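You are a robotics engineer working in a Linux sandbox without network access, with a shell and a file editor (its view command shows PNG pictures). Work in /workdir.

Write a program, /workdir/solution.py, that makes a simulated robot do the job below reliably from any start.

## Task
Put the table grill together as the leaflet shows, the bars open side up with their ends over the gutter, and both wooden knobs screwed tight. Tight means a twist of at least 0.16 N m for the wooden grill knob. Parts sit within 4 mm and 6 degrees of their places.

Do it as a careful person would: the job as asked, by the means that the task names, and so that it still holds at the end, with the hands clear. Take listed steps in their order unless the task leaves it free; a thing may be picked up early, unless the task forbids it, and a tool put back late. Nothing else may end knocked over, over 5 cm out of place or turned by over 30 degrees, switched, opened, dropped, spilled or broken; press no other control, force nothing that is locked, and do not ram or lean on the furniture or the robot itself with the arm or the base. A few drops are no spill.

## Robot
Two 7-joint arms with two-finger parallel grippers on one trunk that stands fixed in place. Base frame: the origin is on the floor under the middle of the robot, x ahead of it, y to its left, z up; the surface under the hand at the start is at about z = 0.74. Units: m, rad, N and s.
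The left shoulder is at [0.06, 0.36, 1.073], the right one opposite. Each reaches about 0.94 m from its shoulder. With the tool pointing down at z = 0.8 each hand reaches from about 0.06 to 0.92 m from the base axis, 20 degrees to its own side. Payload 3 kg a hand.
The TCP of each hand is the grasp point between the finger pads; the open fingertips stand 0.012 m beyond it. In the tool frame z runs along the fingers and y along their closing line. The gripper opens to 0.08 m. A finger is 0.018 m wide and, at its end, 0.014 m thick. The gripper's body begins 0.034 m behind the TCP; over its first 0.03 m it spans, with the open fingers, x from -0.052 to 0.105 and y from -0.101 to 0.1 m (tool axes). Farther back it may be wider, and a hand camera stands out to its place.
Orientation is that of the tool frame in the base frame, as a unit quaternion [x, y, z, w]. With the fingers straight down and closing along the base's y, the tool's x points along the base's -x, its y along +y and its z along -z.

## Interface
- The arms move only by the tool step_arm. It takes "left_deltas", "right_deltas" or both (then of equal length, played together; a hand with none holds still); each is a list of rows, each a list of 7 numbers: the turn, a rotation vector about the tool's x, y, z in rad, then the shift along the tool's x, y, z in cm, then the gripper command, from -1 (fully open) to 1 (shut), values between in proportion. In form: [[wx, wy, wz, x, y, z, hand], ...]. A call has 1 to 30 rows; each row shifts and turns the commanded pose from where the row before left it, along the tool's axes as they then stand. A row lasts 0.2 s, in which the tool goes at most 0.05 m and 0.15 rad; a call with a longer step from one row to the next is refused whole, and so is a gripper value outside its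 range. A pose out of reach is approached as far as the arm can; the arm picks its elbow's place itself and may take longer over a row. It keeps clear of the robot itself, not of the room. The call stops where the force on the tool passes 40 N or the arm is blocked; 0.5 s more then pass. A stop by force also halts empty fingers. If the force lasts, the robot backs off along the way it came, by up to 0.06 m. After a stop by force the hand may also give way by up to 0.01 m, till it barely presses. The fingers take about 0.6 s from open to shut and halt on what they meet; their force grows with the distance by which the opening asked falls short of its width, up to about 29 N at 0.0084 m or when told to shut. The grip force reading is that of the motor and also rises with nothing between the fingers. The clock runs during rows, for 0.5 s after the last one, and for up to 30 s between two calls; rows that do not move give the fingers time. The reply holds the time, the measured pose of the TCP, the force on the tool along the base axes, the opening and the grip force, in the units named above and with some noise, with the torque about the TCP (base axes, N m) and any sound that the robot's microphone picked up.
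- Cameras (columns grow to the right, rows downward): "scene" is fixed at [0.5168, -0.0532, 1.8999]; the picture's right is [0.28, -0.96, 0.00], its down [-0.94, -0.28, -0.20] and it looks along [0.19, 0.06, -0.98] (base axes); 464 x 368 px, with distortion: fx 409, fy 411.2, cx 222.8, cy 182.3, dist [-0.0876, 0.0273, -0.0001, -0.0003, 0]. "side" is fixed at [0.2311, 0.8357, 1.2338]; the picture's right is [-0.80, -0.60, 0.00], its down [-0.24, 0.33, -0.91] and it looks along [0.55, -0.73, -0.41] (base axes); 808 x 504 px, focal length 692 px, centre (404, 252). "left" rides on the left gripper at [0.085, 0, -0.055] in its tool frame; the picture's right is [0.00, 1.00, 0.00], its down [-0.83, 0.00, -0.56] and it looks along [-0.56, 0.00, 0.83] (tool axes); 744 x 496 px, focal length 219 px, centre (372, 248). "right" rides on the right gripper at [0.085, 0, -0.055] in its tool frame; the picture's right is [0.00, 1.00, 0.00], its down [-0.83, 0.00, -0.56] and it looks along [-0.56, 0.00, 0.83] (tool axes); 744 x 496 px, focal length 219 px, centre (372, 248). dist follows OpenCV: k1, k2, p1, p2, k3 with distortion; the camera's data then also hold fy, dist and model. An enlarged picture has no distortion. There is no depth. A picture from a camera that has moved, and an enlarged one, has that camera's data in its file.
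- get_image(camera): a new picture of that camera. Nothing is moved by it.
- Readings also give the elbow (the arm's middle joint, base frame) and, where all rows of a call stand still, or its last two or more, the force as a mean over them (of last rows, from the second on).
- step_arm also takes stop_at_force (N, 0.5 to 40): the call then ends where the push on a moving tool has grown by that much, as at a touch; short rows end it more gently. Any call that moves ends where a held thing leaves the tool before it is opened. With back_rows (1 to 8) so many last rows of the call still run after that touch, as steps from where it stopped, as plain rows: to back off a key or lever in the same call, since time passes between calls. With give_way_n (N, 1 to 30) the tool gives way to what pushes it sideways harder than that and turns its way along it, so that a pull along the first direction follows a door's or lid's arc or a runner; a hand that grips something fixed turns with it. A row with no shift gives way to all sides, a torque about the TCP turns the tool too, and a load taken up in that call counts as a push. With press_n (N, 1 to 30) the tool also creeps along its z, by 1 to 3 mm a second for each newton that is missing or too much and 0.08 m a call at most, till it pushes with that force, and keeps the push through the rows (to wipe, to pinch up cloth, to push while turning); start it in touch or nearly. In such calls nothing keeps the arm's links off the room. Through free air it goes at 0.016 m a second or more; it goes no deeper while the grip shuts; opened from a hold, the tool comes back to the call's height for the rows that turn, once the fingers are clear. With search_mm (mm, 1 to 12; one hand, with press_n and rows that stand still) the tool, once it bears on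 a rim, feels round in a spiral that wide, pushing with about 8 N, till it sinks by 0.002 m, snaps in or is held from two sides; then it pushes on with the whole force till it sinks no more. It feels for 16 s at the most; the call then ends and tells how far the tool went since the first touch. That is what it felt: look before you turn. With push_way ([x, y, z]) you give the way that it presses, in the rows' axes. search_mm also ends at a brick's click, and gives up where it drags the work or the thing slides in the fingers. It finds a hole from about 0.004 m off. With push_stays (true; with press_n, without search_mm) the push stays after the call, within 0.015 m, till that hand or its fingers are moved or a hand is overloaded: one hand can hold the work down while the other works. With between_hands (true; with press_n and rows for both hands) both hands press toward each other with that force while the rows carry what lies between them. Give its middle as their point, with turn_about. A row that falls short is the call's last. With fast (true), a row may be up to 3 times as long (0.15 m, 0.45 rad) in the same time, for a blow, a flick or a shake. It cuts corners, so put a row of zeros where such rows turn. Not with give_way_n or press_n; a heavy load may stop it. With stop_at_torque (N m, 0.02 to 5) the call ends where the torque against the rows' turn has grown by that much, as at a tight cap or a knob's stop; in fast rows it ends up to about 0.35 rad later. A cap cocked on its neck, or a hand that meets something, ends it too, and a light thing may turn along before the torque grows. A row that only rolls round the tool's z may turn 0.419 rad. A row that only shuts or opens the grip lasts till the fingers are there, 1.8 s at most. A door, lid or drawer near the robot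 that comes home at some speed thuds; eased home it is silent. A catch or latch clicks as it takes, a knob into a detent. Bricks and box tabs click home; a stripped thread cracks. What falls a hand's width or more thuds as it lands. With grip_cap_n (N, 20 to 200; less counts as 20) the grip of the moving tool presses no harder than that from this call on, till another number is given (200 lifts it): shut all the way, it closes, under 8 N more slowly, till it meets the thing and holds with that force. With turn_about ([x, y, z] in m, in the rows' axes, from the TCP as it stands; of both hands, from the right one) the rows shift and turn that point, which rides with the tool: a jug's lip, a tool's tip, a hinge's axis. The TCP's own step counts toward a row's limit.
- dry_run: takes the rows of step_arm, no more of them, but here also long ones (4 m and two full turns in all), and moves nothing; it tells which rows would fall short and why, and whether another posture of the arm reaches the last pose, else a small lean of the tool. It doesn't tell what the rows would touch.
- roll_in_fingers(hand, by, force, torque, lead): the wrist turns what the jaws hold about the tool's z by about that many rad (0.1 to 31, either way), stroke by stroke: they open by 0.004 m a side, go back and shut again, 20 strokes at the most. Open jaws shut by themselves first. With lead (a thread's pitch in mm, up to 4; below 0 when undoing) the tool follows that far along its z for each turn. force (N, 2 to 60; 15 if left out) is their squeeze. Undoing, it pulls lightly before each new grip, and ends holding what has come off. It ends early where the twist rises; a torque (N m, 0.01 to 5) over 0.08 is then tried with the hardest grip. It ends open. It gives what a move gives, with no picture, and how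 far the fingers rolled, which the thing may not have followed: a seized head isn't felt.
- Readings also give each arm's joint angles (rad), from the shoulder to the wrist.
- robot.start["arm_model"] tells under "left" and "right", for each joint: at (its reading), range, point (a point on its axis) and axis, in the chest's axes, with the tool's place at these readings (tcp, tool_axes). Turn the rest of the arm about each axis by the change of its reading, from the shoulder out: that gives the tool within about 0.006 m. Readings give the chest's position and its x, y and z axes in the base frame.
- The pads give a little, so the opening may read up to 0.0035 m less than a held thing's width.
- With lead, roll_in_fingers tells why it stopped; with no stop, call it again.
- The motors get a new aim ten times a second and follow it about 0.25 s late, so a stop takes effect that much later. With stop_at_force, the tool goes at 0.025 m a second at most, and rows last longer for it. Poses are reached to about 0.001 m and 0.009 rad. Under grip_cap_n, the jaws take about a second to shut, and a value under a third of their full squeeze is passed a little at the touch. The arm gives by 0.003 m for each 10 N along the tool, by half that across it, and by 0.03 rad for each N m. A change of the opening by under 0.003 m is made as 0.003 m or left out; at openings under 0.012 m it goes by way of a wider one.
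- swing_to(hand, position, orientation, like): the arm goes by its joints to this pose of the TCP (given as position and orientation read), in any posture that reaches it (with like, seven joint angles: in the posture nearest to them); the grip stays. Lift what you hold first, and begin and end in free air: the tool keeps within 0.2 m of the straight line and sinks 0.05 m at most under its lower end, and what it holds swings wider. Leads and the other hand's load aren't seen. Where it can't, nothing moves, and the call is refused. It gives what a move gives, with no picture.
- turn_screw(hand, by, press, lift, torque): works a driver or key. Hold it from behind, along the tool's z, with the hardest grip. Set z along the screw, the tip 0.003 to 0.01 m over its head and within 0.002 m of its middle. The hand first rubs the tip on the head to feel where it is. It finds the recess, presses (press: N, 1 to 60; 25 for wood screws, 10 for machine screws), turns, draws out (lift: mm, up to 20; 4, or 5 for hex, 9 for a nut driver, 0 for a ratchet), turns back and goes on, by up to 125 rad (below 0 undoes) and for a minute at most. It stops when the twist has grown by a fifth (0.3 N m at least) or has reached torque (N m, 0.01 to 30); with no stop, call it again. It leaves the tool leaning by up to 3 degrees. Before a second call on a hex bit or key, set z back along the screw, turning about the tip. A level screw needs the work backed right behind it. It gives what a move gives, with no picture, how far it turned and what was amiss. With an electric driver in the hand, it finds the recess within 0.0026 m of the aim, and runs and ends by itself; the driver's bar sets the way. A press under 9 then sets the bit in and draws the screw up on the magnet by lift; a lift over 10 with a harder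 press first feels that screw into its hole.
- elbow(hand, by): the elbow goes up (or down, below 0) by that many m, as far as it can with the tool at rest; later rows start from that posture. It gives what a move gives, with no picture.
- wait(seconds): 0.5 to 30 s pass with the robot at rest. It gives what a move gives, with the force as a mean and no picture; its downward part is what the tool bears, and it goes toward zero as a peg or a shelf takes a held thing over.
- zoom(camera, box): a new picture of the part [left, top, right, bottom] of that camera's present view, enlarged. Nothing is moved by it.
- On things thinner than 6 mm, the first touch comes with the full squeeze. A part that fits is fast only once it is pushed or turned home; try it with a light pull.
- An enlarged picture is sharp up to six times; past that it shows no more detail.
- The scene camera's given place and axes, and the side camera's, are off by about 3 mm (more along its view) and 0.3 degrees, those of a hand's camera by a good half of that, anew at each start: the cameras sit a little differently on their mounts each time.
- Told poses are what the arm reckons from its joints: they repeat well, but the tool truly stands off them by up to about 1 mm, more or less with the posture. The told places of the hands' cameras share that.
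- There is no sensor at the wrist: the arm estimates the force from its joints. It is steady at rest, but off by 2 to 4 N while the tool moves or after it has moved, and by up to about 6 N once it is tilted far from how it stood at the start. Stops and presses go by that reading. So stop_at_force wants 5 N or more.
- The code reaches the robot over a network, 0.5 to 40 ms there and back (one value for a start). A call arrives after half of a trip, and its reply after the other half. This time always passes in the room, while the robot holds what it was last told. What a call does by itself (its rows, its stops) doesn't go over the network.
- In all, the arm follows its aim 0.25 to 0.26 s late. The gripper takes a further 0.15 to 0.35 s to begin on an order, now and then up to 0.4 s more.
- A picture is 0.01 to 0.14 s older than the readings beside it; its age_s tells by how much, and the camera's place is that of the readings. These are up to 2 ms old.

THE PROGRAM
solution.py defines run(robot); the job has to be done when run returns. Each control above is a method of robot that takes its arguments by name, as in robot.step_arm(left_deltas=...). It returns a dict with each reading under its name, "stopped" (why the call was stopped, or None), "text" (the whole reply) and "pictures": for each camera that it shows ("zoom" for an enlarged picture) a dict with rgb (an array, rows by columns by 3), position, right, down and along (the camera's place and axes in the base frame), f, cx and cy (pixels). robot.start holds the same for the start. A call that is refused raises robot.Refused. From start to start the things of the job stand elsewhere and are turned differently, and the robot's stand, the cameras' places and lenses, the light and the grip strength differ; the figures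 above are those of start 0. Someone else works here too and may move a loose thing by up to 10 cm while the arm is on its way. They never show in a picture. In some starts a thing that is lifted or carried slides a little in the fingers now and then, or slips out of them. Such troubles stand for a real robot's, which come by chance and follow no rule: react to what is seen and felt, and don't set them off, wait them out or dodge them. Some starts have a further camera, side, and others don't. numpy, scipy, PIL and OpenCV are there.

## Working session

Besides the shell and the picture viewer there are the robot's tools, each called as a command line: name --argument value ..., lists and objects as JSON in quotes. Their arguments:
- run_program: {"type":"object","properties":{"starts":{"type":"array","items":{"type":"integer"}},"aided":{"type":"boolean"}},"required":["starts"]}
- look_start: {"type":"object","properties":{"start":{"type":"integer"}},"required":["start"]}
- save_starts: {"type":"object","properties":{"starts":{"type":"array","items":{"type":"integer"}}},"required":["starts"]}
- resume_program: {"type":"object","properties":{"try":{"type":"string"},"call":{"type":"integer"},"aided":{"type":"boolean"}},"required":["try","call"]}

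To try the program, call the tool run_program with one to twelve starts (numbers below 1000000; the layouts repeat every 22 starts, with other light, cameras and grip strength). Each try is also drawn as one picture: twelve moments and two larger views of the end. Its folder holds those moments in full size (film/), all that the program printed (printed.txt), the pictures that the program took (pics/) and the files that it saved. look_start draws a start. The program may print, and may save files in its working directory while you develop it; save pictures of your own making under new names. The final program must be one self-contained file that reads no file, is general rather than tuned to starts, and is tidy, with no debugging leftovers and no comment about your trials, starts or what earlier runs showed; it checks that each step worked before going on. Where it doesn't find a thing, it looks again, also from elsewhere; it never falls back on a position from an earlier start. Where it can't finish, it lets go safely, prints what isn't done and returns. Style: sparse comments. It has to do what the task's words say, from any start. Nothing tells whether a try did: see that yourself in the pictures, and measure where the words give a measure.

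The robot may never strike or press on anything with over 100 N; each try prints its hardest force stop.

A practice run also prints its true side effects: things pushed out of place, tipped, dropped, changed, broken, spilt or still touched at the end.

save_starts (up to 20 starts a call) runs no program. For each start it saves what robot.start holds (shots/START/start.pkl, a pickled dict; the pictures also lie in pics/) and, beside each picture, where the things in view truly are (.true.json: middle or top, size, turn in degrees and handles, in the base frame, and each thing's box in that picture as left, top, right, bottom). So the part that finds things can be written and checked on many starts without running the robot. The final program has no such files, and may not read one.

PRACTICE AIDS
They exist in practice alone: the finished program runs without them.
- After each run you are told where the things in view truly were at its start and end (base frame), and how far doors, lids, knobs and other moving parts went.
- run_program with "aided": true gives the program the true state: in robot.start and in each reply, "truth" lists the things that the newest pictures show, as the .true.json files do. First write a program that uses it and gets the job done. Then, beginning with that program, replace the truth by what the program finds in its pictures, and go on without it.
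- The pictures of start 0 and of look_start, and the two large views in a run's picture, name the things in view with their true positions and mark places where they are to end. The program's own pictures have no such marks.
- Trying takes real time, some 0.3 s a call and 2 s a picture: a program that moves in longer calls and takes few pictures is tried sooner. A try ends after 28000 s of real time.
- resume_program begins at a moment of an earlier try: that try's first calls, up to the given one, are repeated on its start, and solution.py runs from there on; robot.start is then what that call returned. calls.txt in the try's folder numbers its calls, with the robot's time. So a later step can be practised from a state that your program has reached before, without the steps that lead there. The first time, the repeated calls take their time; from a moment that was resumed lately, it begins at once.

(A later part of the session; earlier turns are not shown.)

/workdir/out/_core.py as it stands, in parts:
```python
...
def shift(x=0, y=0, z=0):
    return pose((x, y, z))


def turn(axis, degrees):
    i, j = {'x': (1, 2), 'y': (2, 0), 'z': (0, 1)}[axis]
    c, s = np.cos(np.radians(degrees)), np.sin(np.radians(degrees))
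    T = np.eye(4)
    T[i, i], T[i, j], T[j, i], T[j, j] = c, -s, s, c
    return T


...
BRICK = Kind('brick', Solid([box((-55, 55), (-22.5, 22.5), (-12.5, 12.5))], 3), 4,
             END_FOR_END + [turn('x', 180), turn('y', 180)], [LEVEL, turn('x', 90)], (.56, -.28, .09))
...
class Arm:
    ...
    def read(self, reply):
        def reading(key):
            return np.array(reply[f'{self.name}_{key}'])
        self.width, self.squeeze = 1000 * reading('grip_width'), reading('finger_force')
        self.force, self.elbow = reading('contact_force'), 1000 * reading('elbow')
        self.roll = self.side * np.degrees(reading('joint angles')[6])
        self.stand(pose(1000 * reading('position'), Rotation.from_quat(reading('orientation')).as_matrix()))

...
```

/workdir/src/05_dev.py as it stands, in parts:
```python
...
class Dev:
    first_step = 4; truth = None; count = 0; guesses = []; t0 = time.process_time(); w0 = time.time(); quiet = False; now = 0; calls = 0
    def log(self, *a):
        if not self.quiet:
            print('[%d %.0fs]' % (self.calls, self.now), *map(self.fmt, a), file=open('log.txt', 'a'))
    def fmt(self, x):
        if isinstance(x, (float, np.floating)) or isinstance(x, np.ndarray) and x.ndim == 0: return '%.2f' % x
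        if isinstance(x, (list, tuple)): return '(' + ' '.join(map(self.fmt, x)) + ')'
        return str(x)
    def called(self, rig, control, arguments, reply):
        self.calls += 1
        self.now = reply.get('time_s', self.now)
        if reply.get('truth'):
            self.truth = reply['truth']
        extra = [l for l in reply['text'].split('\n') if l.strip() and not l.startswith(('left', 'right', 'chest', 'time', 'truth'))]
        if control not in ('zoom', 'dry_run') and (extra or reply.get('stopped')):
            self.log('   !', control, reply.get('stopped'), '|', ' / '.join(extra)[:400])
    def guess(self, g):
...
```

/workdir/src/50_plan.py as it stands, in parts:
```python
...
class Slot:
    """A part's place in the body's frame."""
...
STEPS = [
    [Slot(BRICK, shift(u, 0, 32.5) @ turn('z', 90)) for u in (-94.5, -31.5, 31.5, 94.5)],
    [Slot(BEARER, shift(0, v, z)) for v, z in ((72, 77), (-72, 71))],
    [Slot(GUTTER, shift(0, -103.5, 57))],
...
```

```bash
cd /workdir && cat src/60_job.py
```

```text
# ---------------------------------------------------------------- the job

class Job:
    def __init__(self, robot):
        self.rig = Rig(robot)
        self.body, self.room, self.parts, self.filled = None, None, [], {}

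    @property
    def things(self):
        held = [arm.load for arm in self.rig.arms]
        return [thing for thing in [self.body] + self.parts if thing and thing not in held]

    @property
    def ceiling(self):
        return max([TABLE + 88] + [apply(thing.T, thing.solid.corners)[:, 2].max() for thing in self.things])

    def aloft(self, arm, T):
        """That pose, raised till hand and load clear all that stands on the table."""
        low = bottom(hand_solid(80), T) - 8
        if arm.load:
            low = min(low, bottom(arm.load.solid, T @ arm.in_hand))
        return raised(T, max(0, self.ceiling + 12 - low))

    def travel(self, goals, within=6):
        ways = {arm: [self.aloft(arm, arm.T), self.aloft(arm, goal), goal] for arm, goal in goals.items()}
        self.rig.move(ways, 35 if any(arm.load for arm in goals) else 45, within)

    def park(self, *arms):
        """Takes the hands out of the way, to where their cameras overlook the grill."""
        goals = {arm: tool_down((360, 420 * arm.side, TABLE + 280), -45 * arm.side, 30) for arm in arms}
        goals = {arm: goal for arm, goal in goals.items() if gap(arm.T, goal)[0] > 20}
        if goals:
            self.travel(goals)

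    def survey(self):
        rig = self.rig
        self.park(*rig.arms)
        if not self.body:
            for arm in rig.arms:
                rig.calibrate(arm)
        scene = rig.mosaic(TABLE_LOW, TABLE_HIGH)
        views = [rig.look(arm, grid((540, -280), (940, 240), 100, TABLE + 40)) for arm in rig.arms]
        for x, y, z, pitch, near in ((750, 330, 280, -12, 80), (700, 160, 260, -8, -120)):
            self.travel({arm: tool_down((x, y * arm.side, TABLE + z), 0, pitch) for arm in rig.arms})
            views += [rig.look(arm, grid((540, near), (960, 600), 20, TABLE) * (1, arm.side, 1)) for arm in rig.arms]
        self.body = find_body(scene, views)
        for view in [scene] + views[-2:]:
            balance_white(view, [self.body])
        self.room = Room(scene, self.body)
        self.parts = find_parts([scene] + views[2:], [self.body], TABLE_LOW, TABLE_HIGH, PARTS)[1:]
        DEV.log('survey', DEV.say(self.body), [sum(p.kind is k for p in self.parts) for k in PARTS])  # DEV
        DEV.show('survey', [scene] + views[2:], self.things)  # DEV

    def sight_body(self, arms):
        """Views of the body from those hands and the scene camera, to which it is fitted anew."""
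        body = self.body
        views = [self.rig.look(arm, apply(body.T, body.solid.points[::20])) for arm in (*arms, None)]
        grope(body, views, resting(2.5, .6), self.things, tries=600)
        fit({body: resting(1.5, .4, .7, .1)}, views, self.things)
        return views

    def bring_body(self):
        """Slides the body with both hands to where all its places are in reach."""
        rig, body = self.rig, self.body
        goal = station(rig.arms, body, self.room, self.parts)
        if goal is body.T:
            return
        way = body_way(body, goal, self.room, self.parts)
        DEV.log('body way', [(*map(int, T[:2, 3]), int(heading(T[:3, 0]))) for T in way])  # DEV
        grips = wall_grips(rig.arms, way, self.parts)
        if not grips:
            raise Trouble('no way to slide the body')
        grips = dict(zip(rig.arms, grips))
        DEV.log('grips', [(g.T[:3, 3], g.cost) for g in grips.values()])  # DEV
        for arm in rig.arms:
            arm.opening = 20
        self.travel({arm: raised(body.T @ grasp.T, 60) for arm, grasp in grips.items()})
        views = self.sight_body(rig.arms)
        DEV.log(DEV.say(body)); DEV.show('walls', views, [body], self.parts)  # DEV
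        if body.match < .3 or gap(body.T, way[0])[0] > 12:
            raise Trouble('the body is not where it was')
        rig.move({arm: [raised(body.T @ grasp.T, 22)] for arm, grasp in grips.items()}, within=1)
        for arm, grasp in grips.items():
            if rig.feel(arm, body.T @ grasp.T, 7, 3) > 4:
                raise Trouble('a finger met the wall')
        rig.grip({arm: 0 for arm in rig.arms})
        DEV.log('walls held', [(arm.width, arm.squeeze, arm.force) for arm in rig.arms])  # DEV
        poses = sampled([body.T] + way[1:], 12, 4)
        held = {arm: inv(body.T) @ arm.T for arm in rig.arms}
        stopped = rig.play({arm: [T @ held[arm] for T in poses] for arm in rig.arms})
        DEV.log('slid', stopped, [(arm.width, arm.squeeze, arm.force, gap(arm.T, goal @ held[arm])) for arm in rig.arms])  # DEV
        body.T = goal
        rig.grip({arm: 20 for arm in rig.arms})
        rig.move({arm: [raised(arm.T, 60)] for arm in rig.arms})
        views = self.sight_body(rig.arms)
        DEV.log(DEV.say(body), gap(body.T, goal)); DEV.show('slid', views, [body], self.parts)  # DEV
        if stopped or body.match < .3:
            raise Trouble('the body did not follow')

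    def sight_part(self, arm, thing, views):
        """Adds a view from that hand, and fits the thing and its neighbours to all the views."""
        views.append(self.rig.look(arm, apply(thing.T, thing.solid.corners), 30))
        near = [part for part in self.parts if part in self.things and part is not thing
                and clearance(thing.solid, thing.T, [part], 40) < 40]
        grope(thing, views, resting(2, 8 if thing.kind is KNOB else 1.2, 2, 1.5), self.things, tries=800)
        fit({part: resting(1.5, 3 if part.kind is KNOB else 1, 1.5, 1.5) for part in [thing] + near}, views, self.things)
        DEV.log('  seen', DEV.say(thing), thing.error[:3])  # DEV
        if thing.match < .25:
            raise Trouble(f'the {thing.kind.name} is not where it was')

    def pick(self, arm, thing, twin, grasp, opening):
        rig, views = self.rig, []
        thing.T, arm.opening = thing.T @ twin, opening
        self.park(rig.other(arm))
        self.travel({arm: raised(thing.T @ grasp.T, 110)})
        self.sight_part(arm, thing, views)
        rig.move({arm: [raised(thing.T @ grasp.T, 45)]})
        self.sight_part(arm, thing, views)
        DEV.show('pick', views, [thing], self.things)  # DEV
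        T = thing.T @ grasp.T
        cost, opening = take_cost(arm, T, grasp, thing, self.things)
        if cost == np.inf:
            raise Trouble(f'no room to take the {thing.kind.name} so')
        arm.opening = opening
        rig.move({arm: [raised(T, 20)]}, within=.7)
        short = rig.feel(arm, T, 7, 2.5)
        DEV.log('  down', short, step_between(T, arm.T)[:3], arm.force, arm.width)  # DEV
        if short > 3:
            raise Trouble(f'the fingers did not get round the {thing.kind.name}')
        self.close(arm, thing, grasp)
        rig.move({arm: [raised(arm.T, 30)]}, 15)

    def close(self, arm, thing, grasp):
        self.rig.grip({arm: 0})
        DEV.log('  shut', arm.width, arm.squeeze, arm.force)  # DEV
        if not -4 < arm.width - grasp.width < 2.5:
            raise Trouble(f'the {thing.kind.name} is not in the fingers as it should be')
        slack = step_between(inv(grasp.T), inv(arm.T) @ thing.T) * (1, 0, 1, 0, 1, 0)
        arm.load, arm.in_hand, arm.grasp = thing, nudged(inv(grasp.T), slack), grasp

    def release(self, arm):
        arm.load = None
        self.rig.grip({arm: arm.grasp.release})

    def sight_load(self, arm, views, also={}):
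        """Finds how the load truly lies in the fingers."""
        load, axes = arm.load, arm.T[:3, :3]
        load.T = arm.T @ arm.in_hand
        grope(load, views, spread((3, .6, 2), (1.5, 3, .5), axes), self.things, tries=1000)
        fit({load: spread((2, .5, 1.5), (1.5, 2, .5), axes), **also}, views, self.things)
        DEV.log('  held', DEV.say(load), 'slid', step_between(arm.in_hand, inv(arm.T) @ load.T) * (1, 1, 1, 57, 57, 57), load.error[:3])  # DEV
        arm.in_hand = inv(arm.T) @ load.T
        if load.match < .2:
            raise Trouble(f'the {load.kind.name} is not in the fingers as it should be')

    def pass_on(self, giver, twin, grasp):
        rig, taker, thing = self.rig, self.rig.other(giver), giver.load
        held, taken = inv(giver.in_hand), twin @ grasp.T
        cost, M = meeting({giver: held, taker: taken}, self.ceiling, self.body)
        if M is None:
            raise Trouble('the hands cannot meet')
        DEV.log('meeting', cost, M[:3, 3], [(a.name, (M @ T)[:3, 2], (M @ T)[:3, 0], a.posture(M @ T)) for a, T in ((giver, held), (taker, taken))])  # DEV
        taker.opening = grasp.openings[-1]
        self.travel({giver: M @ held})
        self.travel({taker: M @ taken @ shift(z=-70)})
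        views = [rig.look(arm, apply(thing.T, thing.solid.corners), 25) for arm in (taker, giver)]
        self.sight_load(giver, views)
        DEV.show('meet', views, [thing])  # DEV
        T = thing.T @ taken
        rig.move({taker: [T @ shift(z=-35)]}, within=.8)
        short = rig.feel(taker, T, 7, 4)
        DEV.log('  in', short, step_between(T, taker.T)[:3], taker.force, giver.force)  # DEV
        if short > 3:
            raise Trouble('the hands did not meet')
        seen, giver.load = thing.T, None
        thing.T = seen @ twin
        try:
            self.close(taker, thing, grasp)
        except Trouble:
            giver.load = thing
            raise
        rig.grip({giver: giver.grasp.openings[-1]})
        rig.move({giver: [giver.T @ shift(z=-70)]}, 20)
        self.park(giver)

    def line_up(self, arm, slot):
        """Brings the load over its place as the cameras show both; gives the tool's pose for letting go."""
        rig, body, load = self.rig, self.body, arm.load

        def aim():
            held = Grasp(inv(arm.in_hand), arm.grasp.width, 0, arm.grasp.play)
            T = give_cost(arm, slot, body, held, self.things)[1]
            if T is None:
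                raise Trouble(f'the {slot.kind.name} cannot be put in as it is held')
            return T

        self.travel({arm: raised(aim(), 34)})
        for _ in range(3):
            points = np.r_[apply(load.T, load.solid.corners), apply(body.T @ slot.T, load.solid.corners)]
            points = np.r_[points, apply(body.T, box((-145, 145), (-90, 90), (20, 82)))] if load.kind is not KNOB else points
            views = [rig.look(looker, points, 15) for looker in (arm, rig.other(arm), None)]
            others = self.things + [load]
            grope(body, views, resting(2, .5), others, tries=500)
            fit({body: resting(1, .3, .5, .1)}, views, others)
            DEV.log('  ', DEV.say(body))  # DEV
            if body.match < .25:
                raise Trouble('the body is not where it was')
            self.sight_load(arm, views, {body: resting(1, .3, .5, .1)})
            DEV.show('over', views, [load, body], self.things)  # DEV
            T = aim()
            far, angle = gap(arm.T, raised(T, 34))
            rig.move({arm: [raised(T, 34)]}, within=.6)
            if far < 5 and angle < 3:
                return T
        raise Trouble(f'the {slot.kind.name} does not stay put in the fingers')

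    def put_in(self, arm, slot):
        rig, load = self.rig, arm.load
        T = self.line_up(arm, slot)
        short = rig.feel(arm, raised(T, 6), 7, 2.5)
        DEV.log('  lowered', short, step_between(T, arm.T)[:3], arm.force)  # DEV
        if short < 2:
            short = rig.feel(arm, T, 6, 1.2)
            DEV.log('  lowered', short, step_between(T, arm.T)[:3], arm.force)  # DEV
        self.release(arm)
        rig.move({arm: [raised(arm.T, 60)]}, 20)
        points = np.r_[apply(load.T, load.solid.corners), apply(self.body.T, box((-145, 145), (-90, 90), (20, 82)))]
        views = [rig.look(looker, points, 15) for looker in (arm, rig.other(arm))]
        load.T = self.body.T @ slot.T
        fit({self.body: resting(1, .3, .5, .1)}, views, self.things)
        grope(load, views, resting(2, 1, 2, 2), self.things, tries=800)
        fit({load: resting(2, 1, 2, 2), self.body: resting(1, .3, .5, .1)}, views, self.things)
        DEV.log('  left', DEV.say(load), 'miss', slot.miss(load, self.body), (inv(self.body.T @ slot.T) @ load.T)[:3, 3])  # DEV
        DEV.show('left', views, [load, self.body], self.things)  # DEV
        self.filled[slot] = load

    def screw_on(self, arm, slot):
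        rig, load = self.rig, arm.load
        T = self.line_up(arm, slot)
        short = rig.feel(arm, T, 6, 1.2)
        DEV.log('  lowered', short, step_between(T, arm.T)[:3], arm.force)  # DEV
        for _ in range(3):
            reply = rig.call('roll_in_fingers', hand=arm.name, by=31, force=15, torque=.25, lead=1.25)
            DEV.log('  rolled', step_between(T, arm.T)[:3], arm.force, arm.width, arm.roll)  # DEV
            views = [rig.look(looker, apply(self.body.T @ slot.T, load.solid.corners), 15) for looker in (arm, rig.other(arm))]
            DEV.show('rolled', views, [self.body])  # DEV
        arm.opening, arm.load = 50, None
        rig.grip({arm: 50})
        load.T = self.body.T @ slot.T
        rig.move({arm: [raised(arm.T, 60)]}, 20)
        self.filled[slot] = load

    def fill(self, slot):
        loose = [part for part in self.parts if part.kind is slot.kind and part not in self.filled.values()]
        DEV.log('== fill', slot.kind.name, slot.T[:3, 3])  # DEV
        route = Route(self, slot)
        take = route.best_take(loose)
        if not take:
            raise Trouble(f'no {slot.kind.name} can be taken')
        self.pick(*take)
        arm = take[0]
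        for passes in (2, 1):
            step = route.onward(arm, arm.grasp, passes)[1]
            if step:
                self.pass_on(arm, *step)
                arm = self.rig.other(arm)
        (self.screw_on if slot.kind is KNOB else self.put_in)(arm, slot)


def run(robot):
    job = Job(robot)
    job.survey()
    job.bring_body()
    for step in STEPS[DEV.first_step:]:
        for slot in sorted(step, key=lambda slot: apply(job.body.T, slot.T[:3, 3])[1]):
            job.fill(slot)
    job.park(*job.rig.arms)
```

```bash
cd /workdir && python3 dev/build.py && ls runs | tail -5 && cat dev/build.py dev/t_plan.py && ls dev shots | head -80
```

```text
010_start9
011_start0
011_start12
011_start14
011_start7
import glob,sys,re
def text(dev=True,upto='99'):
    s=''.join(open(f).read() for f in sorted(glob.glob('/workdir/src/[0-9]*.py')) if f.split('/')[-1][:2]<=upto and (dev or 'dev' not in f.split('/')[-1]))
    if not dev: s=''.join(l for l in s.splitlines(True) if not l.rstrip().endswith('# DEV'))
    return s
if __name__=='__main__':
    open('/workdir/solution.py','w').write(text('final' not in sys.argv))
from off import *
class R:
    def __init__(s,n): s.start=pickle.load(open(f'../shots/{n}/start.pkl','rb'))
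last=[0]
def lg(*a): last[0]=a
DEV.log=lg
for n in map(int,sys.argv[1:]):
    V=load(n); sc=V['scene']; hv=[V[k] for k in ('watchl','watchr','topl','topr','midl','midr')]
    b=find_body(sc,hv); balance_white(sc,[b]); job=Job(R(n)); job.body=b; room=Room(sc,b)
    job.parts=[t for t in DEV.true_things() if t.kind is not BODY]; T0=time.time(); out=[]
    for k,step in enumerate(STEPS):
        if k in (0,3):
            t0=time.time(); b.T=station(job.rig.arms,b,room,[p for p in job.parts if p not in job.filled.values()]); out.append('(%d,%d %.0fs)'%(*b.place[:2],time.time()-t0))
        out.append('|')
        for slot in sorted(step, key=lambda slot: apply(job.body.T, slot.T[:3, 3])[1]):
            loose=[p for p in job.parts if p.kind is slot.kind and p not in job.filled.values()]
            take=Route(job,slot).best_take(loose)
            out.append('%s%.0f%s'%(take[0].name[0],last[0][1],'*'*last[0][3]) if take else 'NONE')
            th=take[1] if take else loose[0]; th.T=b.T@slot.T; job.filled[slot]=th
    print(n,*out,'%.0fs'%(time.time()-T0))
dev:
build.py
core.py
fit_body.py
fit_body2.py
fit_pad.py
fit_parts.py
fitgeo.py
geo0.py
mont.py
off.py
off2.py
probe_lib.py
room.png
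summ.py
summ2.py
sv.py
t.py
t_plan.py
t_station.py
tri.py

shots:
0
1
10
11
12
13
14
15
16
17
18
19
2
20
21
22
23
24
25
3
4
5
6
7
8
9
```

run_program --starts '[0,8]' --aided true

```text
start 0: the program ran to its end; ended at 569 s after 142 calls; force stops 0; side effects: none; picture: runs/012_start0/film.png
truly, at the start (base frame, m): table grill body middle [0.674, 0.047, 0.781], turned -96.0 degrees; grill bar middle [0.816, 0.495, 0.766], turned -90.0 degrees; grill bar middle [0.815, 0.457, 0.766], turned -90.0 degrees; grill bar middle [0.815, 0.419, 0.766], turned -90.0 degrees; grill bar middle [0.815, 0.381, 0.766], turned -90.0 degrees; grill bar middle [0.815, 0.343, 0.766], turned -90.0 degrees; grill bar middle [0.815, 0.305, 0.766], turned -90.0 degrees; notched bearer middle [0.751, -0.209, 0.766], turned 0.0 degrees; notched bearer middle [0.751, -0.246, 0.766], turned 0.0 degrees; grease gutter middle [0.751, -0.294, 0.762], turned 0.0 degrees; fire brick middle [0.678, -0.348, 0.763], turned -90.0 degrees; fire brick middle [0.678, -0.412, 0.763], turned -90.0 degrees; fire brick middle [0.822, -0.349, 0.763], turned -90.0 degrees; fire brick middle [0.822, -0.413, 0.763], turned -90.0 degrees; wooden grill knob middle [0.637, 0.431, 0.767], turned 129.0 degrees; wooden grill knob middle [0.637, 0.344, 0.767], turned -73.0 degrees
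truly, at the end (base frame, m): table grill body middle [0.624, 0.049, 0.781], turned -90.0 degrees; grill bar middle [0.816, 0.495, 0.766], turned -90.0 degrees; grill bar middle [0.815, 0.457, 0.766], turned -90.0 degrees; grill bar middle [0.815, 0.419, 0.766], turned -90.0 degrees; grill bar middle [0.815, 0.381, 0.766], turned -90.0 degrees; grill bar middle [0.815, 0.343, 0.766], turned -90.0 degrees; grill bar middle [0.815, 0.305, 0.766], turned -90.0 degrees; notched bearer middle [0.751, -0.209, 0.766], turned 0.0 degrees; notched bearer middle [0.751, -0.246, 0.766], turned 0.0 degrees; grease gutter middle [0.751, -0.294, 0.762], turned 0.0 degrees; fire brick middle [0.678, -0.348, 0.763], turned -90.0 degrees; fire brick middle [0.678, -0.412, 0.763], turned -90.0 degrees; fire brick middle [0.822, -0.349, 0.763], turned -90.0 degrees; fire brick middle [0.822, -0.413, 0.763], turned -90.0 degrees; wooden grill knob middle [0.641, -0.124, 0.828], turned -143.0 degrees; wooden grill knob middle [0.642, 0.222, 0.828], turned -6.0 degrees

start 8: the program crashed; ended at 302 s after 82 calls; force stops 0; side effects: none; picture: runs/012_start8/film.png
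truly, at the start (base frame, m): table grill body middle [0.691, -0.061, 0.781], turned -86.0 degrees; grill bar middle [0.775, 0.38, 0.766], turned -89.0 degrees; grill bar middle [0.776, 0.342, 0.766], turned -89.0 degrees; grill bar middle [0.776, 0.304, 0.766], turned -89.0 degrees; grill bar middle [0.776, 0.266, 0.766], turned -89.0 degrees; grill bar middle [0.777, 0.228, 0.766], turned -89.0 degrees; grill bar middle [0.777, 0.19, 0.766], turned -89.0 degrees; notched bearer middle [0.75, -0.305, 0.766], turned 0.0 degrees; notched bearer middle [0.75, -0.342, 0.766], turned 0.0 degrees; grease gutter middle [0.75, -0.39, 0.762], turned 0.0 degrees; fire brick middle [0.678, -0.444, 0.763], turned -90.0 degrees; fire brick middle [0.678, -0.508, 0.763], turned -90.0 degrees; fire brick middle [0.822, -0.444, 0.763], turned -90.0 degrees; fire brick middle [0.822, -0.508, 0.763], turned -90.0 degrees; wooden grill knob middle [0.624, 0.313, 0.767], turned 1.0 degrees; wooden grill knob middle [0.624, 0.234, 0.777], turned -179.0 degrees
truly, at the end (base frame, m): table grill body middle [0.624, -0.051, 0.781], turned -90.0 degrees; grill bar middle [0.775, 0.38, 0.766], turned -89.0 degrees; grill bar middle [0.776, 0.342, 0.766], turned -89.0 degrees; grill bar middle [0.776, 0.304, 0.766], turned -89.0 degrees; grill bar middle [0.776, 0.266, 0.766], turned -89.0 degrees; grill bar middle [0.777, 0.228, 0.766], turned -89.0 degrees; grill bar middle [0.777, 0.19, 0.766], turned -89.0 degrees; notched bearer middle [0.75, -0.305, 0.766], turned 0.0 degrees; notched bearer middle [0.75, -0.342, 0.766], turned 0.0 degrees; grease gutter middle [0.75, -0.39, 0.762], turned 0.0 degrees; fire brick middle [0.678, -0.444, 0.763], turned -90.0 degrees; fire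 brick middle [0.678, -0.508, 0.763], turned -90.0 degrees; fire brick middle [0.822, -0.444, 0.763], turned -90.0 degrees; fire brick middle [0.822, -0.508, 0.763], turned -90.0 degrees; wooden grill knob middle [0.642, -0.224, 0.828], turned 15.0 degrees; wooden grill knob middle [0.624, 0.234, 0.777], turned 178.0 degrees
Traceback (most recent call last):
  File "solution.py", line 1587, in run
    job.fill(slot)
    ~~~~~~~~^^^^^^
  File "solution.py", line 1571, in fill
    self.pick(*take)
    ~~~~~~~~~^^^^^^^
  File "solution.py", line 1442, in pick
    rig.move({arm: [raised(arm.T, 30)]}, 15)
    ~~~~~~~~^^^^^^^^^^^^^^^^^^^^^^^^^^^^^^^^
  File "solution.py", line 842, in move
    raise Trouble(stopped)
<run_path>.Trouble: stopped in row 5 (left hand): the held thing left the tool; the commanded pose is now the measured one
```

```bash
cd /workdir/runs && cat 012_start0/log.txt; echo; cat 012_start8/log.txt; cat 012_start0/printed.txt | tail -5
```

```text
[2 4s] pads left 0.68 [-0.2  1.2  0.9]
[3 4s] pads right 0.66 [ 0.1 -0.4  2.8]
[18 12s] survey body [692.4  45.1 740.2] yaw -96.0 pitch 0.0 roll 0.0 m 0.50 err[ 1.  -0.1  0.2] 0 (4 2 1 6 2)
[18 12s] body way ((692 45 -95) (640 50 -90))
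[18 12s] grips (([-141.5  -42.    78. ] 0.00) ([141.5  42.   78. ] 0.00))
[22 31s] body [692.3  45.3 740.5] yaw -96.0 pitch -0.0 roll 0.1 m 0.47 err[0.9 0.1 0.5] 0
[26 38s] walls held ((2.90 28.90 [-2.   1.3  2.4]) (2.90 29.00 [ 1.1 -1.8  1.6]))
[27 40s] slid None ((2.90 29.30 [ 2.1 -0.4  2.3] (2.20 0.26)) (2.90 29.30 [ 5.9 -3.5  1. ] (1.85 0.16)))
[32 43s] body [642.   49.2 740.6] yaw -90.1 pitch -0.0 roll 0.1 m 0.47 err[0.5 0.2 0.6] 0 (2.20 0.13)
[32 43s] == fill knob [173.   0.  88.]
[32 43s] plan 9.81 passes 1 left [-17.   0.   0.] opening 32
[35 53s]   seen knob [638.1 431.1 766.7] yaw -50.8 pitch 0.6 roll -2.1 m 0.55 err[ 1.1  0.1 -0.3] 90 [0.5 0.5 0.6]
[37 55s]   seen knob [638.  431.1 766.9] yaw -50.9 pitch 0.4 roll 1.7 m 0.56 err[ 1.   0.1 -0.1] 90 [0.4 0.4 0.4]
[41 60s]   down -0.46 [ 0.5 -0.5 -0.5] [-3.2  0.5  2. ] 32.00
[42 61s]   shut 24.00 28.70 [-3.3  0.4  1.8]
[43 63s] meeting 2.22 [ 660.  -250.   883.2] ((left [ 0.3 -0.2 -0.9] [-0.2  0.9 -0.3] (38.16 5.42 -24.76)) (right [-0.2  0.9 -0.3] [-0.3  0.2  0.9] (119.25 61.53 -24.07)))
[49 82s]   held knob [ 660.  -249.3  883.8] yaw -76.7 pitch 19.2 roll 14.9 m 0.53 err[ 0.  -0.3  0.8] 64 slid [-0.  -0.2 -1.  -0.4 -0.7  0.2] [0.3 0.4 0.4]
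[53 87s]   in 0.61 [ 0.6 -0.6 -0.2] [-0.3 -1.8  0.3] [-0.7 -1.   2. ]
[54 89s]   shut 31.40 29.20 [-0.5 -1.7  0.1]
[62 106s]    body [642.6  49.1 740.7] yaw -90.0 pitch 0.0 roll 0.1 m 0.48 err[1.1 0.1 0.7] 0
[62 106s]   held knob [ 643.3 -123.7  863.9] yaw -88.9 pitch 90.0 roll 104.3 m 0.56 err[1.3 0.3 0.9] 0 slid [-0.9 -0.2 -1.   0.3  0.1 -0.7] [0.4 0.3 0.3]
[68 110s]    body [642.4  49.3 740.7] yaw -90.1 pitch -0.0 roll 0.1 m 0.50 err[0.9 0.3 0.7] 0
[68 110s]   held knob [ 641.8 -123.6  862.8] yaw 69.2 pitch 89.6 roll -39.5 m 0.58 err[0.8 0.4 0.8] 0 slid [ 0.1 -0.  -0.1 -0.2  0.4  0.3] [0.4 0.3 0.3]
[72 118s]    ! step_arm stopped in row 23 (right hand): the force on the tool changed by as much as was asked; the commanded pose now lies on the row's line, as far along as the tool got | stopped in row 23 (right hand): the force on the tool changed by as much as was asked; the commanded pose now lies on the row's line, as far along as the tool got
[72 118s]   lowered 8.44 [-0.2 -0.2  8.4] [-0.1 -0.4 -0.2]
[73 183s]    ! roll_in_fingers None | fingers rolled: 18.151 / strokes: 7
[73 183s]   rolled [-0.2 -0.4  5.4] [-0.3 -1.5 -0.7] 48.60 -119.00
[76 248s]    ! roll_in_fingers None | fingers rolled: 15.708 / strokes: 6
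[76 248s]   rolled [-0.2 -0.2  3.2] [-0.5 -2.2  1.2] 48.60 -118.49
[79 284s]    ! roll_in_fingers the twist at the wrist rose to the torque asked for | fingers rolled: 3.648 / strokes: 4 / stopped: the twist at the wrist rose to the torque asked for
[79 284s]   rolled [-0.  -1.1  2.4] [-0.1 -1.3  0.3] 48.60 53.92
[83 287s] == fill knob [-173.    0.   88.]
[83 287s] plan 21.85 passes 2 left [11.  0.  0.] opening 46
[87 301s]   seen knob [636.6 344.  766.6] yaw 106.5 pitch 0.4 roll -1.1 m 0.62 err[-0.4  0.  -0.4] 90 [0.5 0.5 0.6]
[89 303s]   seen knob [636.8 344.1 767. ] yaw 106.6 pitch 0.5 roll -2.0 m 0.63 err[-0.2  0.1 -0. ] 90 [0.3 0.4 0.4]
[91 307s]   down -0.79 [-0.1  0.  -0.8] [-2.7 -2.2  3.4] 40.00
[92 308s]   shut 30.70 29.30 [-2.7 -2.1  3.4]
[93 310s] meeting 4.83 [ 660.  -250.   961.6] ((left [ 0. -1. -0.] [-0.5 -0.   0.9] (41.95 -113.28 17.83)) (right [ 0.  1. -0.] [-0.5  0.   0.9] (172.57 82.01 -7.81)))
[99 327s]   held knob [ 659.8 -249.1  963.8] yaw -0.6 pitch -59.9 roll -89.5 m 0.53 err[-0.2  0.9  0.8] 177 slid [ 0.2  0.  -1.7 -1.   0.1 -0.2] [0.3 0.4 0.3]
[102 332s]   in -0.04 [0.  0.  0.3] [-0.8 -1.7 -1.1] [-1.8  1.2  2.4]
[103 333s]   shut 23.70 28.90 [-1.9 -1.9 -0.8]
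[107 346s] meeting 2.57 [660.  250.  909.7] ((right [ 0.3  0.2 -0.9] [-0.2 -0.9 -0.3] (40.66 -5.11 25.01)) (left [-0.2 -0.9 -0.3] [-0.3 -0.2  0.9] (122.60 -61.32 25.92)))
[113 366s]   held knob [659.1 249.8 911.4] yaw 76.3 pitch 19.3 roll -16.1 m 0.58 err[0.1 0.8 1.4] 73 slid [-0.1  0.2 -2.1  1.6 -0.7 -0.2] [0.3 0.4 0.4]
[117 372s]   in 0.10 [-0.2  0.   0.3] [-1.5  0.8  3.9] [ 3.7 -2.3  1.9]
[118 373s]   shut 31.00 28.70 [-1.1  0.   4. ]
[126 390s]    body [642.1  49.4 740.6] yaw -90.2 pitch 0.0 roll 0.1 m 0.44 err[0.6 0.4 0.6] 0
[126 390s]   held knob [644.5 221.8 863.2] yaw -159.2 pitch 89.6 roll 144.6 m 0.52 err[0.5 0.8 1.2] 0 slid [-1.6  0.1 -0.5 -0.3 -0.  -0.1] [0.4 0.3 0.3]
[130 399s]    ! step_arm stopped in row 25 (left hand): the force on the tool changed by as much as was asked; the commanded pose now lies on the row's line, as far along as the tool got | stopped in row 25 (left hand): the force on the tool changed by as much as was asked; the commanded pose now lies on the row's line, as far along as the tool got
[130 399s]   lowered 8.28 [-0.1 -0.4  8.3] [-2.3 -0.5  2.1]
[131 464s]    ! roll_in_fingers None | fingers rolled: 18.675 / strokes: 7
[131 464s]   rolled [ 1.4 -0.9  3.9] [-3.2 -2.2  2.9] 48.60 -200.48
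[134 528s]    ! roll_in_fingers None | fingers rolled: 15.708 / strokes: 6
[134 528s]   rolled [ 1.1 -0.8  0.6] [-2.5 -1.1  2.6] 47.70 -200.82
[137 562s]    ! roll_in_fingers the twist at the wrist rose to the torque asked for | fingers rolled: 3.211 / strokes: 4 / stopped: the twist at the wrist rose to the torque asked for
[137 562s]   rolled [ 1.9 -0.9 -0.2] [-3.4  0.   2.5] 47.70 -45.21

[2 4s] pads left 0.66 [-0.4 -0.8 -1. ]
[3 4s] pads right 0.62 [-0.  -0.9  0.5]
[20 13s] survey body [708.3 -60.  740.2] yaw -85.8 pitch 0.0 roll 0.0 m 0.43 err[-0.2 -0.2  0.2] 0 (4 2 1 6 2)
[20 13s] body way ((708 -59 -85) (640 -50 -90))
[20 13s] grips (([-141.5   42.    78. ] 0.00) ([141.5 -42.   78. ] 0.00))
[24 35s] body [708.3 -59.9 740.3] yaw -85.8 pitch -0.0 roll 0.0 m 0.40 err[-0.1 -0.1  0.3] 0
[28 42s] walls held ((3.00 44.00 [0.6 0.2 1.2]) (3.00 44.20 [-1.   0.1  1.2]))
[29 45s] slid None ((3.00 43.70 [ 4.8 -3.4  0.7] (0.50 0.48)) (3.00 44.50 [ 6.5 -1.5 -0.8] (2.16 0.39)))
[34 48s] body [641.4 -50.4 740.2] yaw -89.7 pitch -0.0 roll 0.0 m 0.41 err[-0.1  0.6  0.2] 0 (1.42 0.31)
[34 48s] == fill knob [173.   0.  88.]
[34 48s] plan 11.32 passes 1 left [-20.1   0.    0.8] opening 32
[37 57s]   seen knob [625.6 313.3 764.4] yaw -179.1 pitch -0.7 roll 0.4 m 0.51 err[ 1.6  0.3 -2.6] 90 [0.5 0.5 0.7]
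[39 59s]   seen knob [624.6 313.2 767. ] yaw -179.1 pitch 1.4 roll 1.3 m 0.53 err[ 0.6  0.2 -0. ] 90 [0.3 0.3 0.4]
[41 62s]   down 0.57 [ 0.1 -0.7  0.6] [-0.6 -0.1  1.7] 32.00
[42 63s]   shut 23.90 44.00 [-0.6  0.   1.7]
[43 65s] meeting 2.63 [660.  250.  918.5] ((left [-0.2 -1.  -0.2] [-0.4 -0.1  0.9] (115.54 -67.90 17.86)) (right [ 0.4  0.3 -0.8] [-0.1 -0.9 -0.4] (55.27 -8.28 27.34)))
[47 79s]   held knob [659.4 250.1 919.4] yaw -139.9 pitch 56.7 roll 39.0 m 0.58 err[0.4 0.1 0.4] 33 slid [ 0.6  0.3 -0.8 -0.1 -1.1 -0.1] [0.3 0.4 0.3]
[49 83s]   in 0.55 [-0.3  0.4  0.7] [ 0.2 -0.4 -1. ] [ 1.3 -0.2  4.7]
[50 84s]   shut 31.10 43.80 [-1.   1.1 -1. ]
[58 102s]    body [641.4 -50.8 740.2] yaw -89.7 pitch -0.1 roll 0.0 m 0.44 err[-0.1  0.2  0.2] 0
[58 102s]   held knob [ 643.3 -224.4  865.2] yaw 146.3 pitch 88.9 roll -131.2 m 0.59 err[ 0.3 -0.4  0.2] 1 slid [ 0.7 -0.3 -1.5  0.5 -0.3  0.7] [0.4 0.3 0.3]
[62 112s]    ! step_arm stopped in row 25 (right hand): the force on the tool changed by as much as was asked; the commanded pose now lies on the row's line, as far along as the tool got | stopped in row 25 (right hand): the force on the tool changed by as much as was asked; the commanded pose now lies on the row's line, as far along as the tool got
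[62 112s]   lowered 8.29 [-0.5  0.4  8.3] [ 0.4 -1.3  1. ]
[63 180s]    ! roll_in_fingers None | fingers rolled: 18.151 / strokes: 7
[63 180s]   rolled [-1.4  0.4  3.9] [-0.9 -1.3 -1. ] 48.50 -118.32
[66 245s]    ! roll_in_fingers None | fingers rolled: 15.708 / strokes: 6
[66 245s]   rolled [-1.5  0.2  0.8] [-0.8 -1.1  0.3] 48.50 -119.00
[69 283s]    ! roll_in_fingers the twist at the wrist rose to the torque asked for | fingers rolled: 3.927 / strokes: 4 / stopped: the twist at the wrist rose to the torque asked for
[69 283s]   rolled [-1.5  0.5  0.3] [-0.7 -0.6 -1.2] 48.80 43.77
[73 286s] == fill knob [-173.    0.   88.]
[73 286s] plan 1.17 passes 0 left [14.  0.  0.] opening 46
[76 293s]   seen knob [624.9 233.7 776.7] yaw 118.4 pitch 89.0 roll -138.0 m 0.50 err[ 0.9 -0.3 -0.3] 1 [0.5 0.5 0.8]
[78 295s]   seen knob [624.3 233.9 777.7] yaw 140.7 pitch 89.2 roll -167.8 m 0.51 err[ 0.3 -0.1  0.7] 1 [0.4 0.3 0.5]
[80 299s]   down 0.32 [0.  0.3 0.3] [-0.8  1.2  0.8] 46.00
[81 300s]   shut 31.10 43.90 [-0.9  1.   0.8]
[82 302s]    ! step_arm stopped in row 5 (left hand): the held thing left the tool; the commanded pose is now the measured one | stopped in row 5 (left hand): the held thing left the tool; the commanded pose is now the measured one
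```

View /workdir/runs/012_start0/film.png

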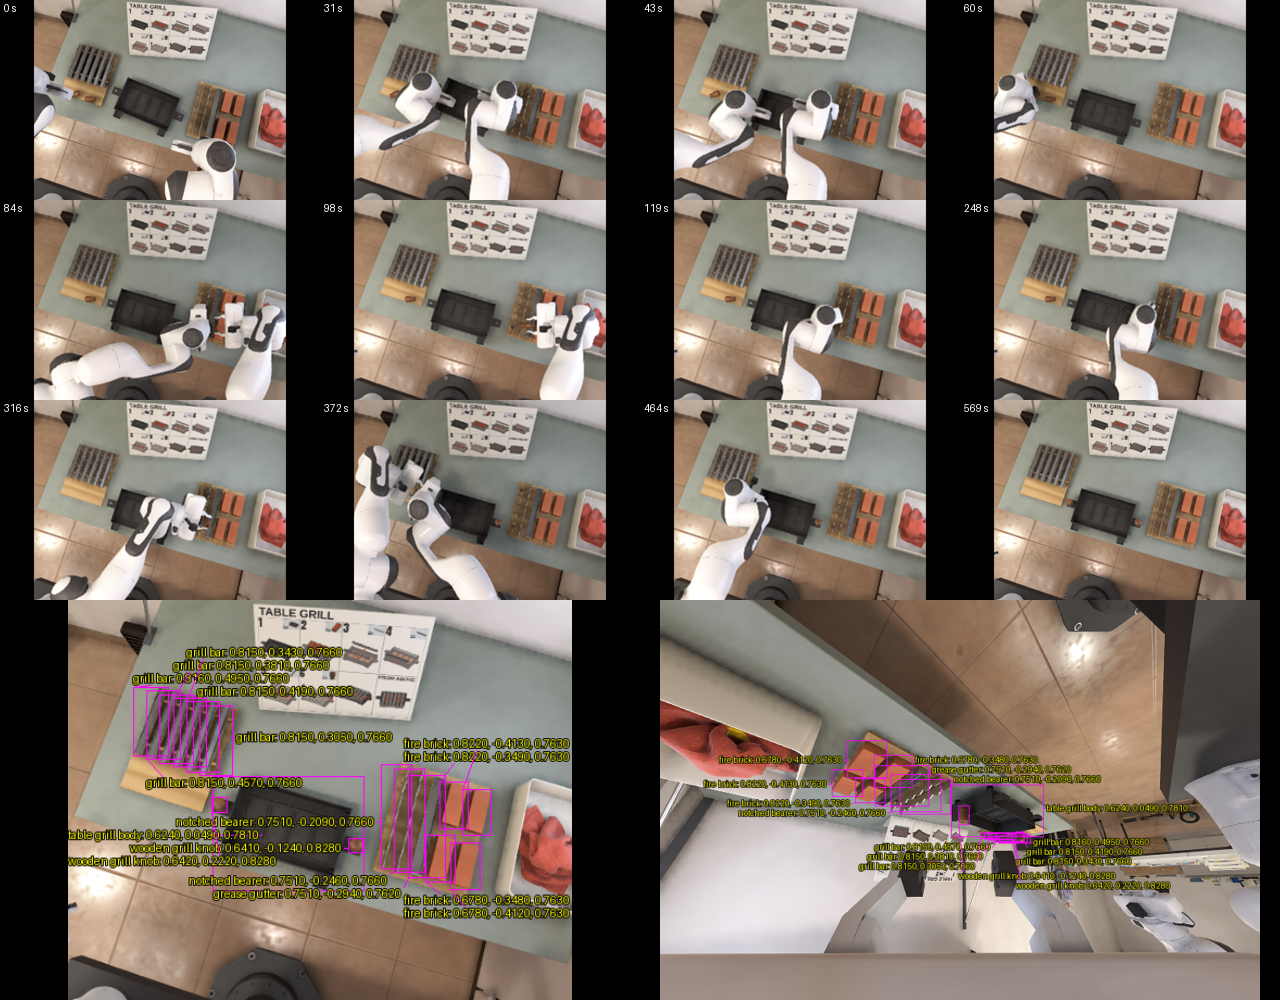

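```bash
cd /workdir && python3 - <<'E'
import re
p='src/50_plan.py'; s=open(p).read()
s=s.replace("""    [Slot(BRICK, shift(u, 0, 32.5) @ turn('z', 90)) for u in (-94.5, -31.5, 31.5, 94.5)],
""","""    [Slot(BRICK, shift(u, 0, 32.5) @ turn('z', 90)) for u in (-94.5, 94.5)],
    [Slot(BRICK, shift(u, 0, 32.5) @ turn('z', 90)) for u in (-31.5, 31.5)],
""")
open(p,'w').write(s)
p='src/05_dev.py'; s=open(p).read()
s=s.replace('first_step = 4','first_step = 0')
s=s.replace("""            self.log('   !', control, reply.get('stopped'), '|', ' / '.join(extra)[:400])""","""            self.log('   !', control, (reply.get('stopped') or '').split(';')[0], '|', ' / '.join(e for e in extra if not e.startswith('stopped'))[:400])""")
open(p,'w').write(s)
p='dev/t_plan.py'; s=open(p).read()
s=s.replace('k in (0,3)','k in (0,4)')
open(p,'w').write(s)
E
python3 dev/build.py; cd dev; timeout 500 python3 t_plan.py 0 16 17
```

```text
0 (640,50 1s) | r4 r4 | r4 r4 | r2 r2 | r2 (640,50 1s) | l2 l2 l2 l2 l2 l2 | l10* l21** 11s
16 (620,-100 1s) | r4 r4 | r4 NONE | r2 r2 | r2 (620,-100 1s) | l2 l2 l2 l2 l2 l2 | l11* l22** 12s
17 (670,-10 1s) | r4 r5 | r5 r5 | r2 r2 | r2 (670,-10 1s) | l2 l3 l3 l2 l2 l2 | l9* l22** 10s
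```

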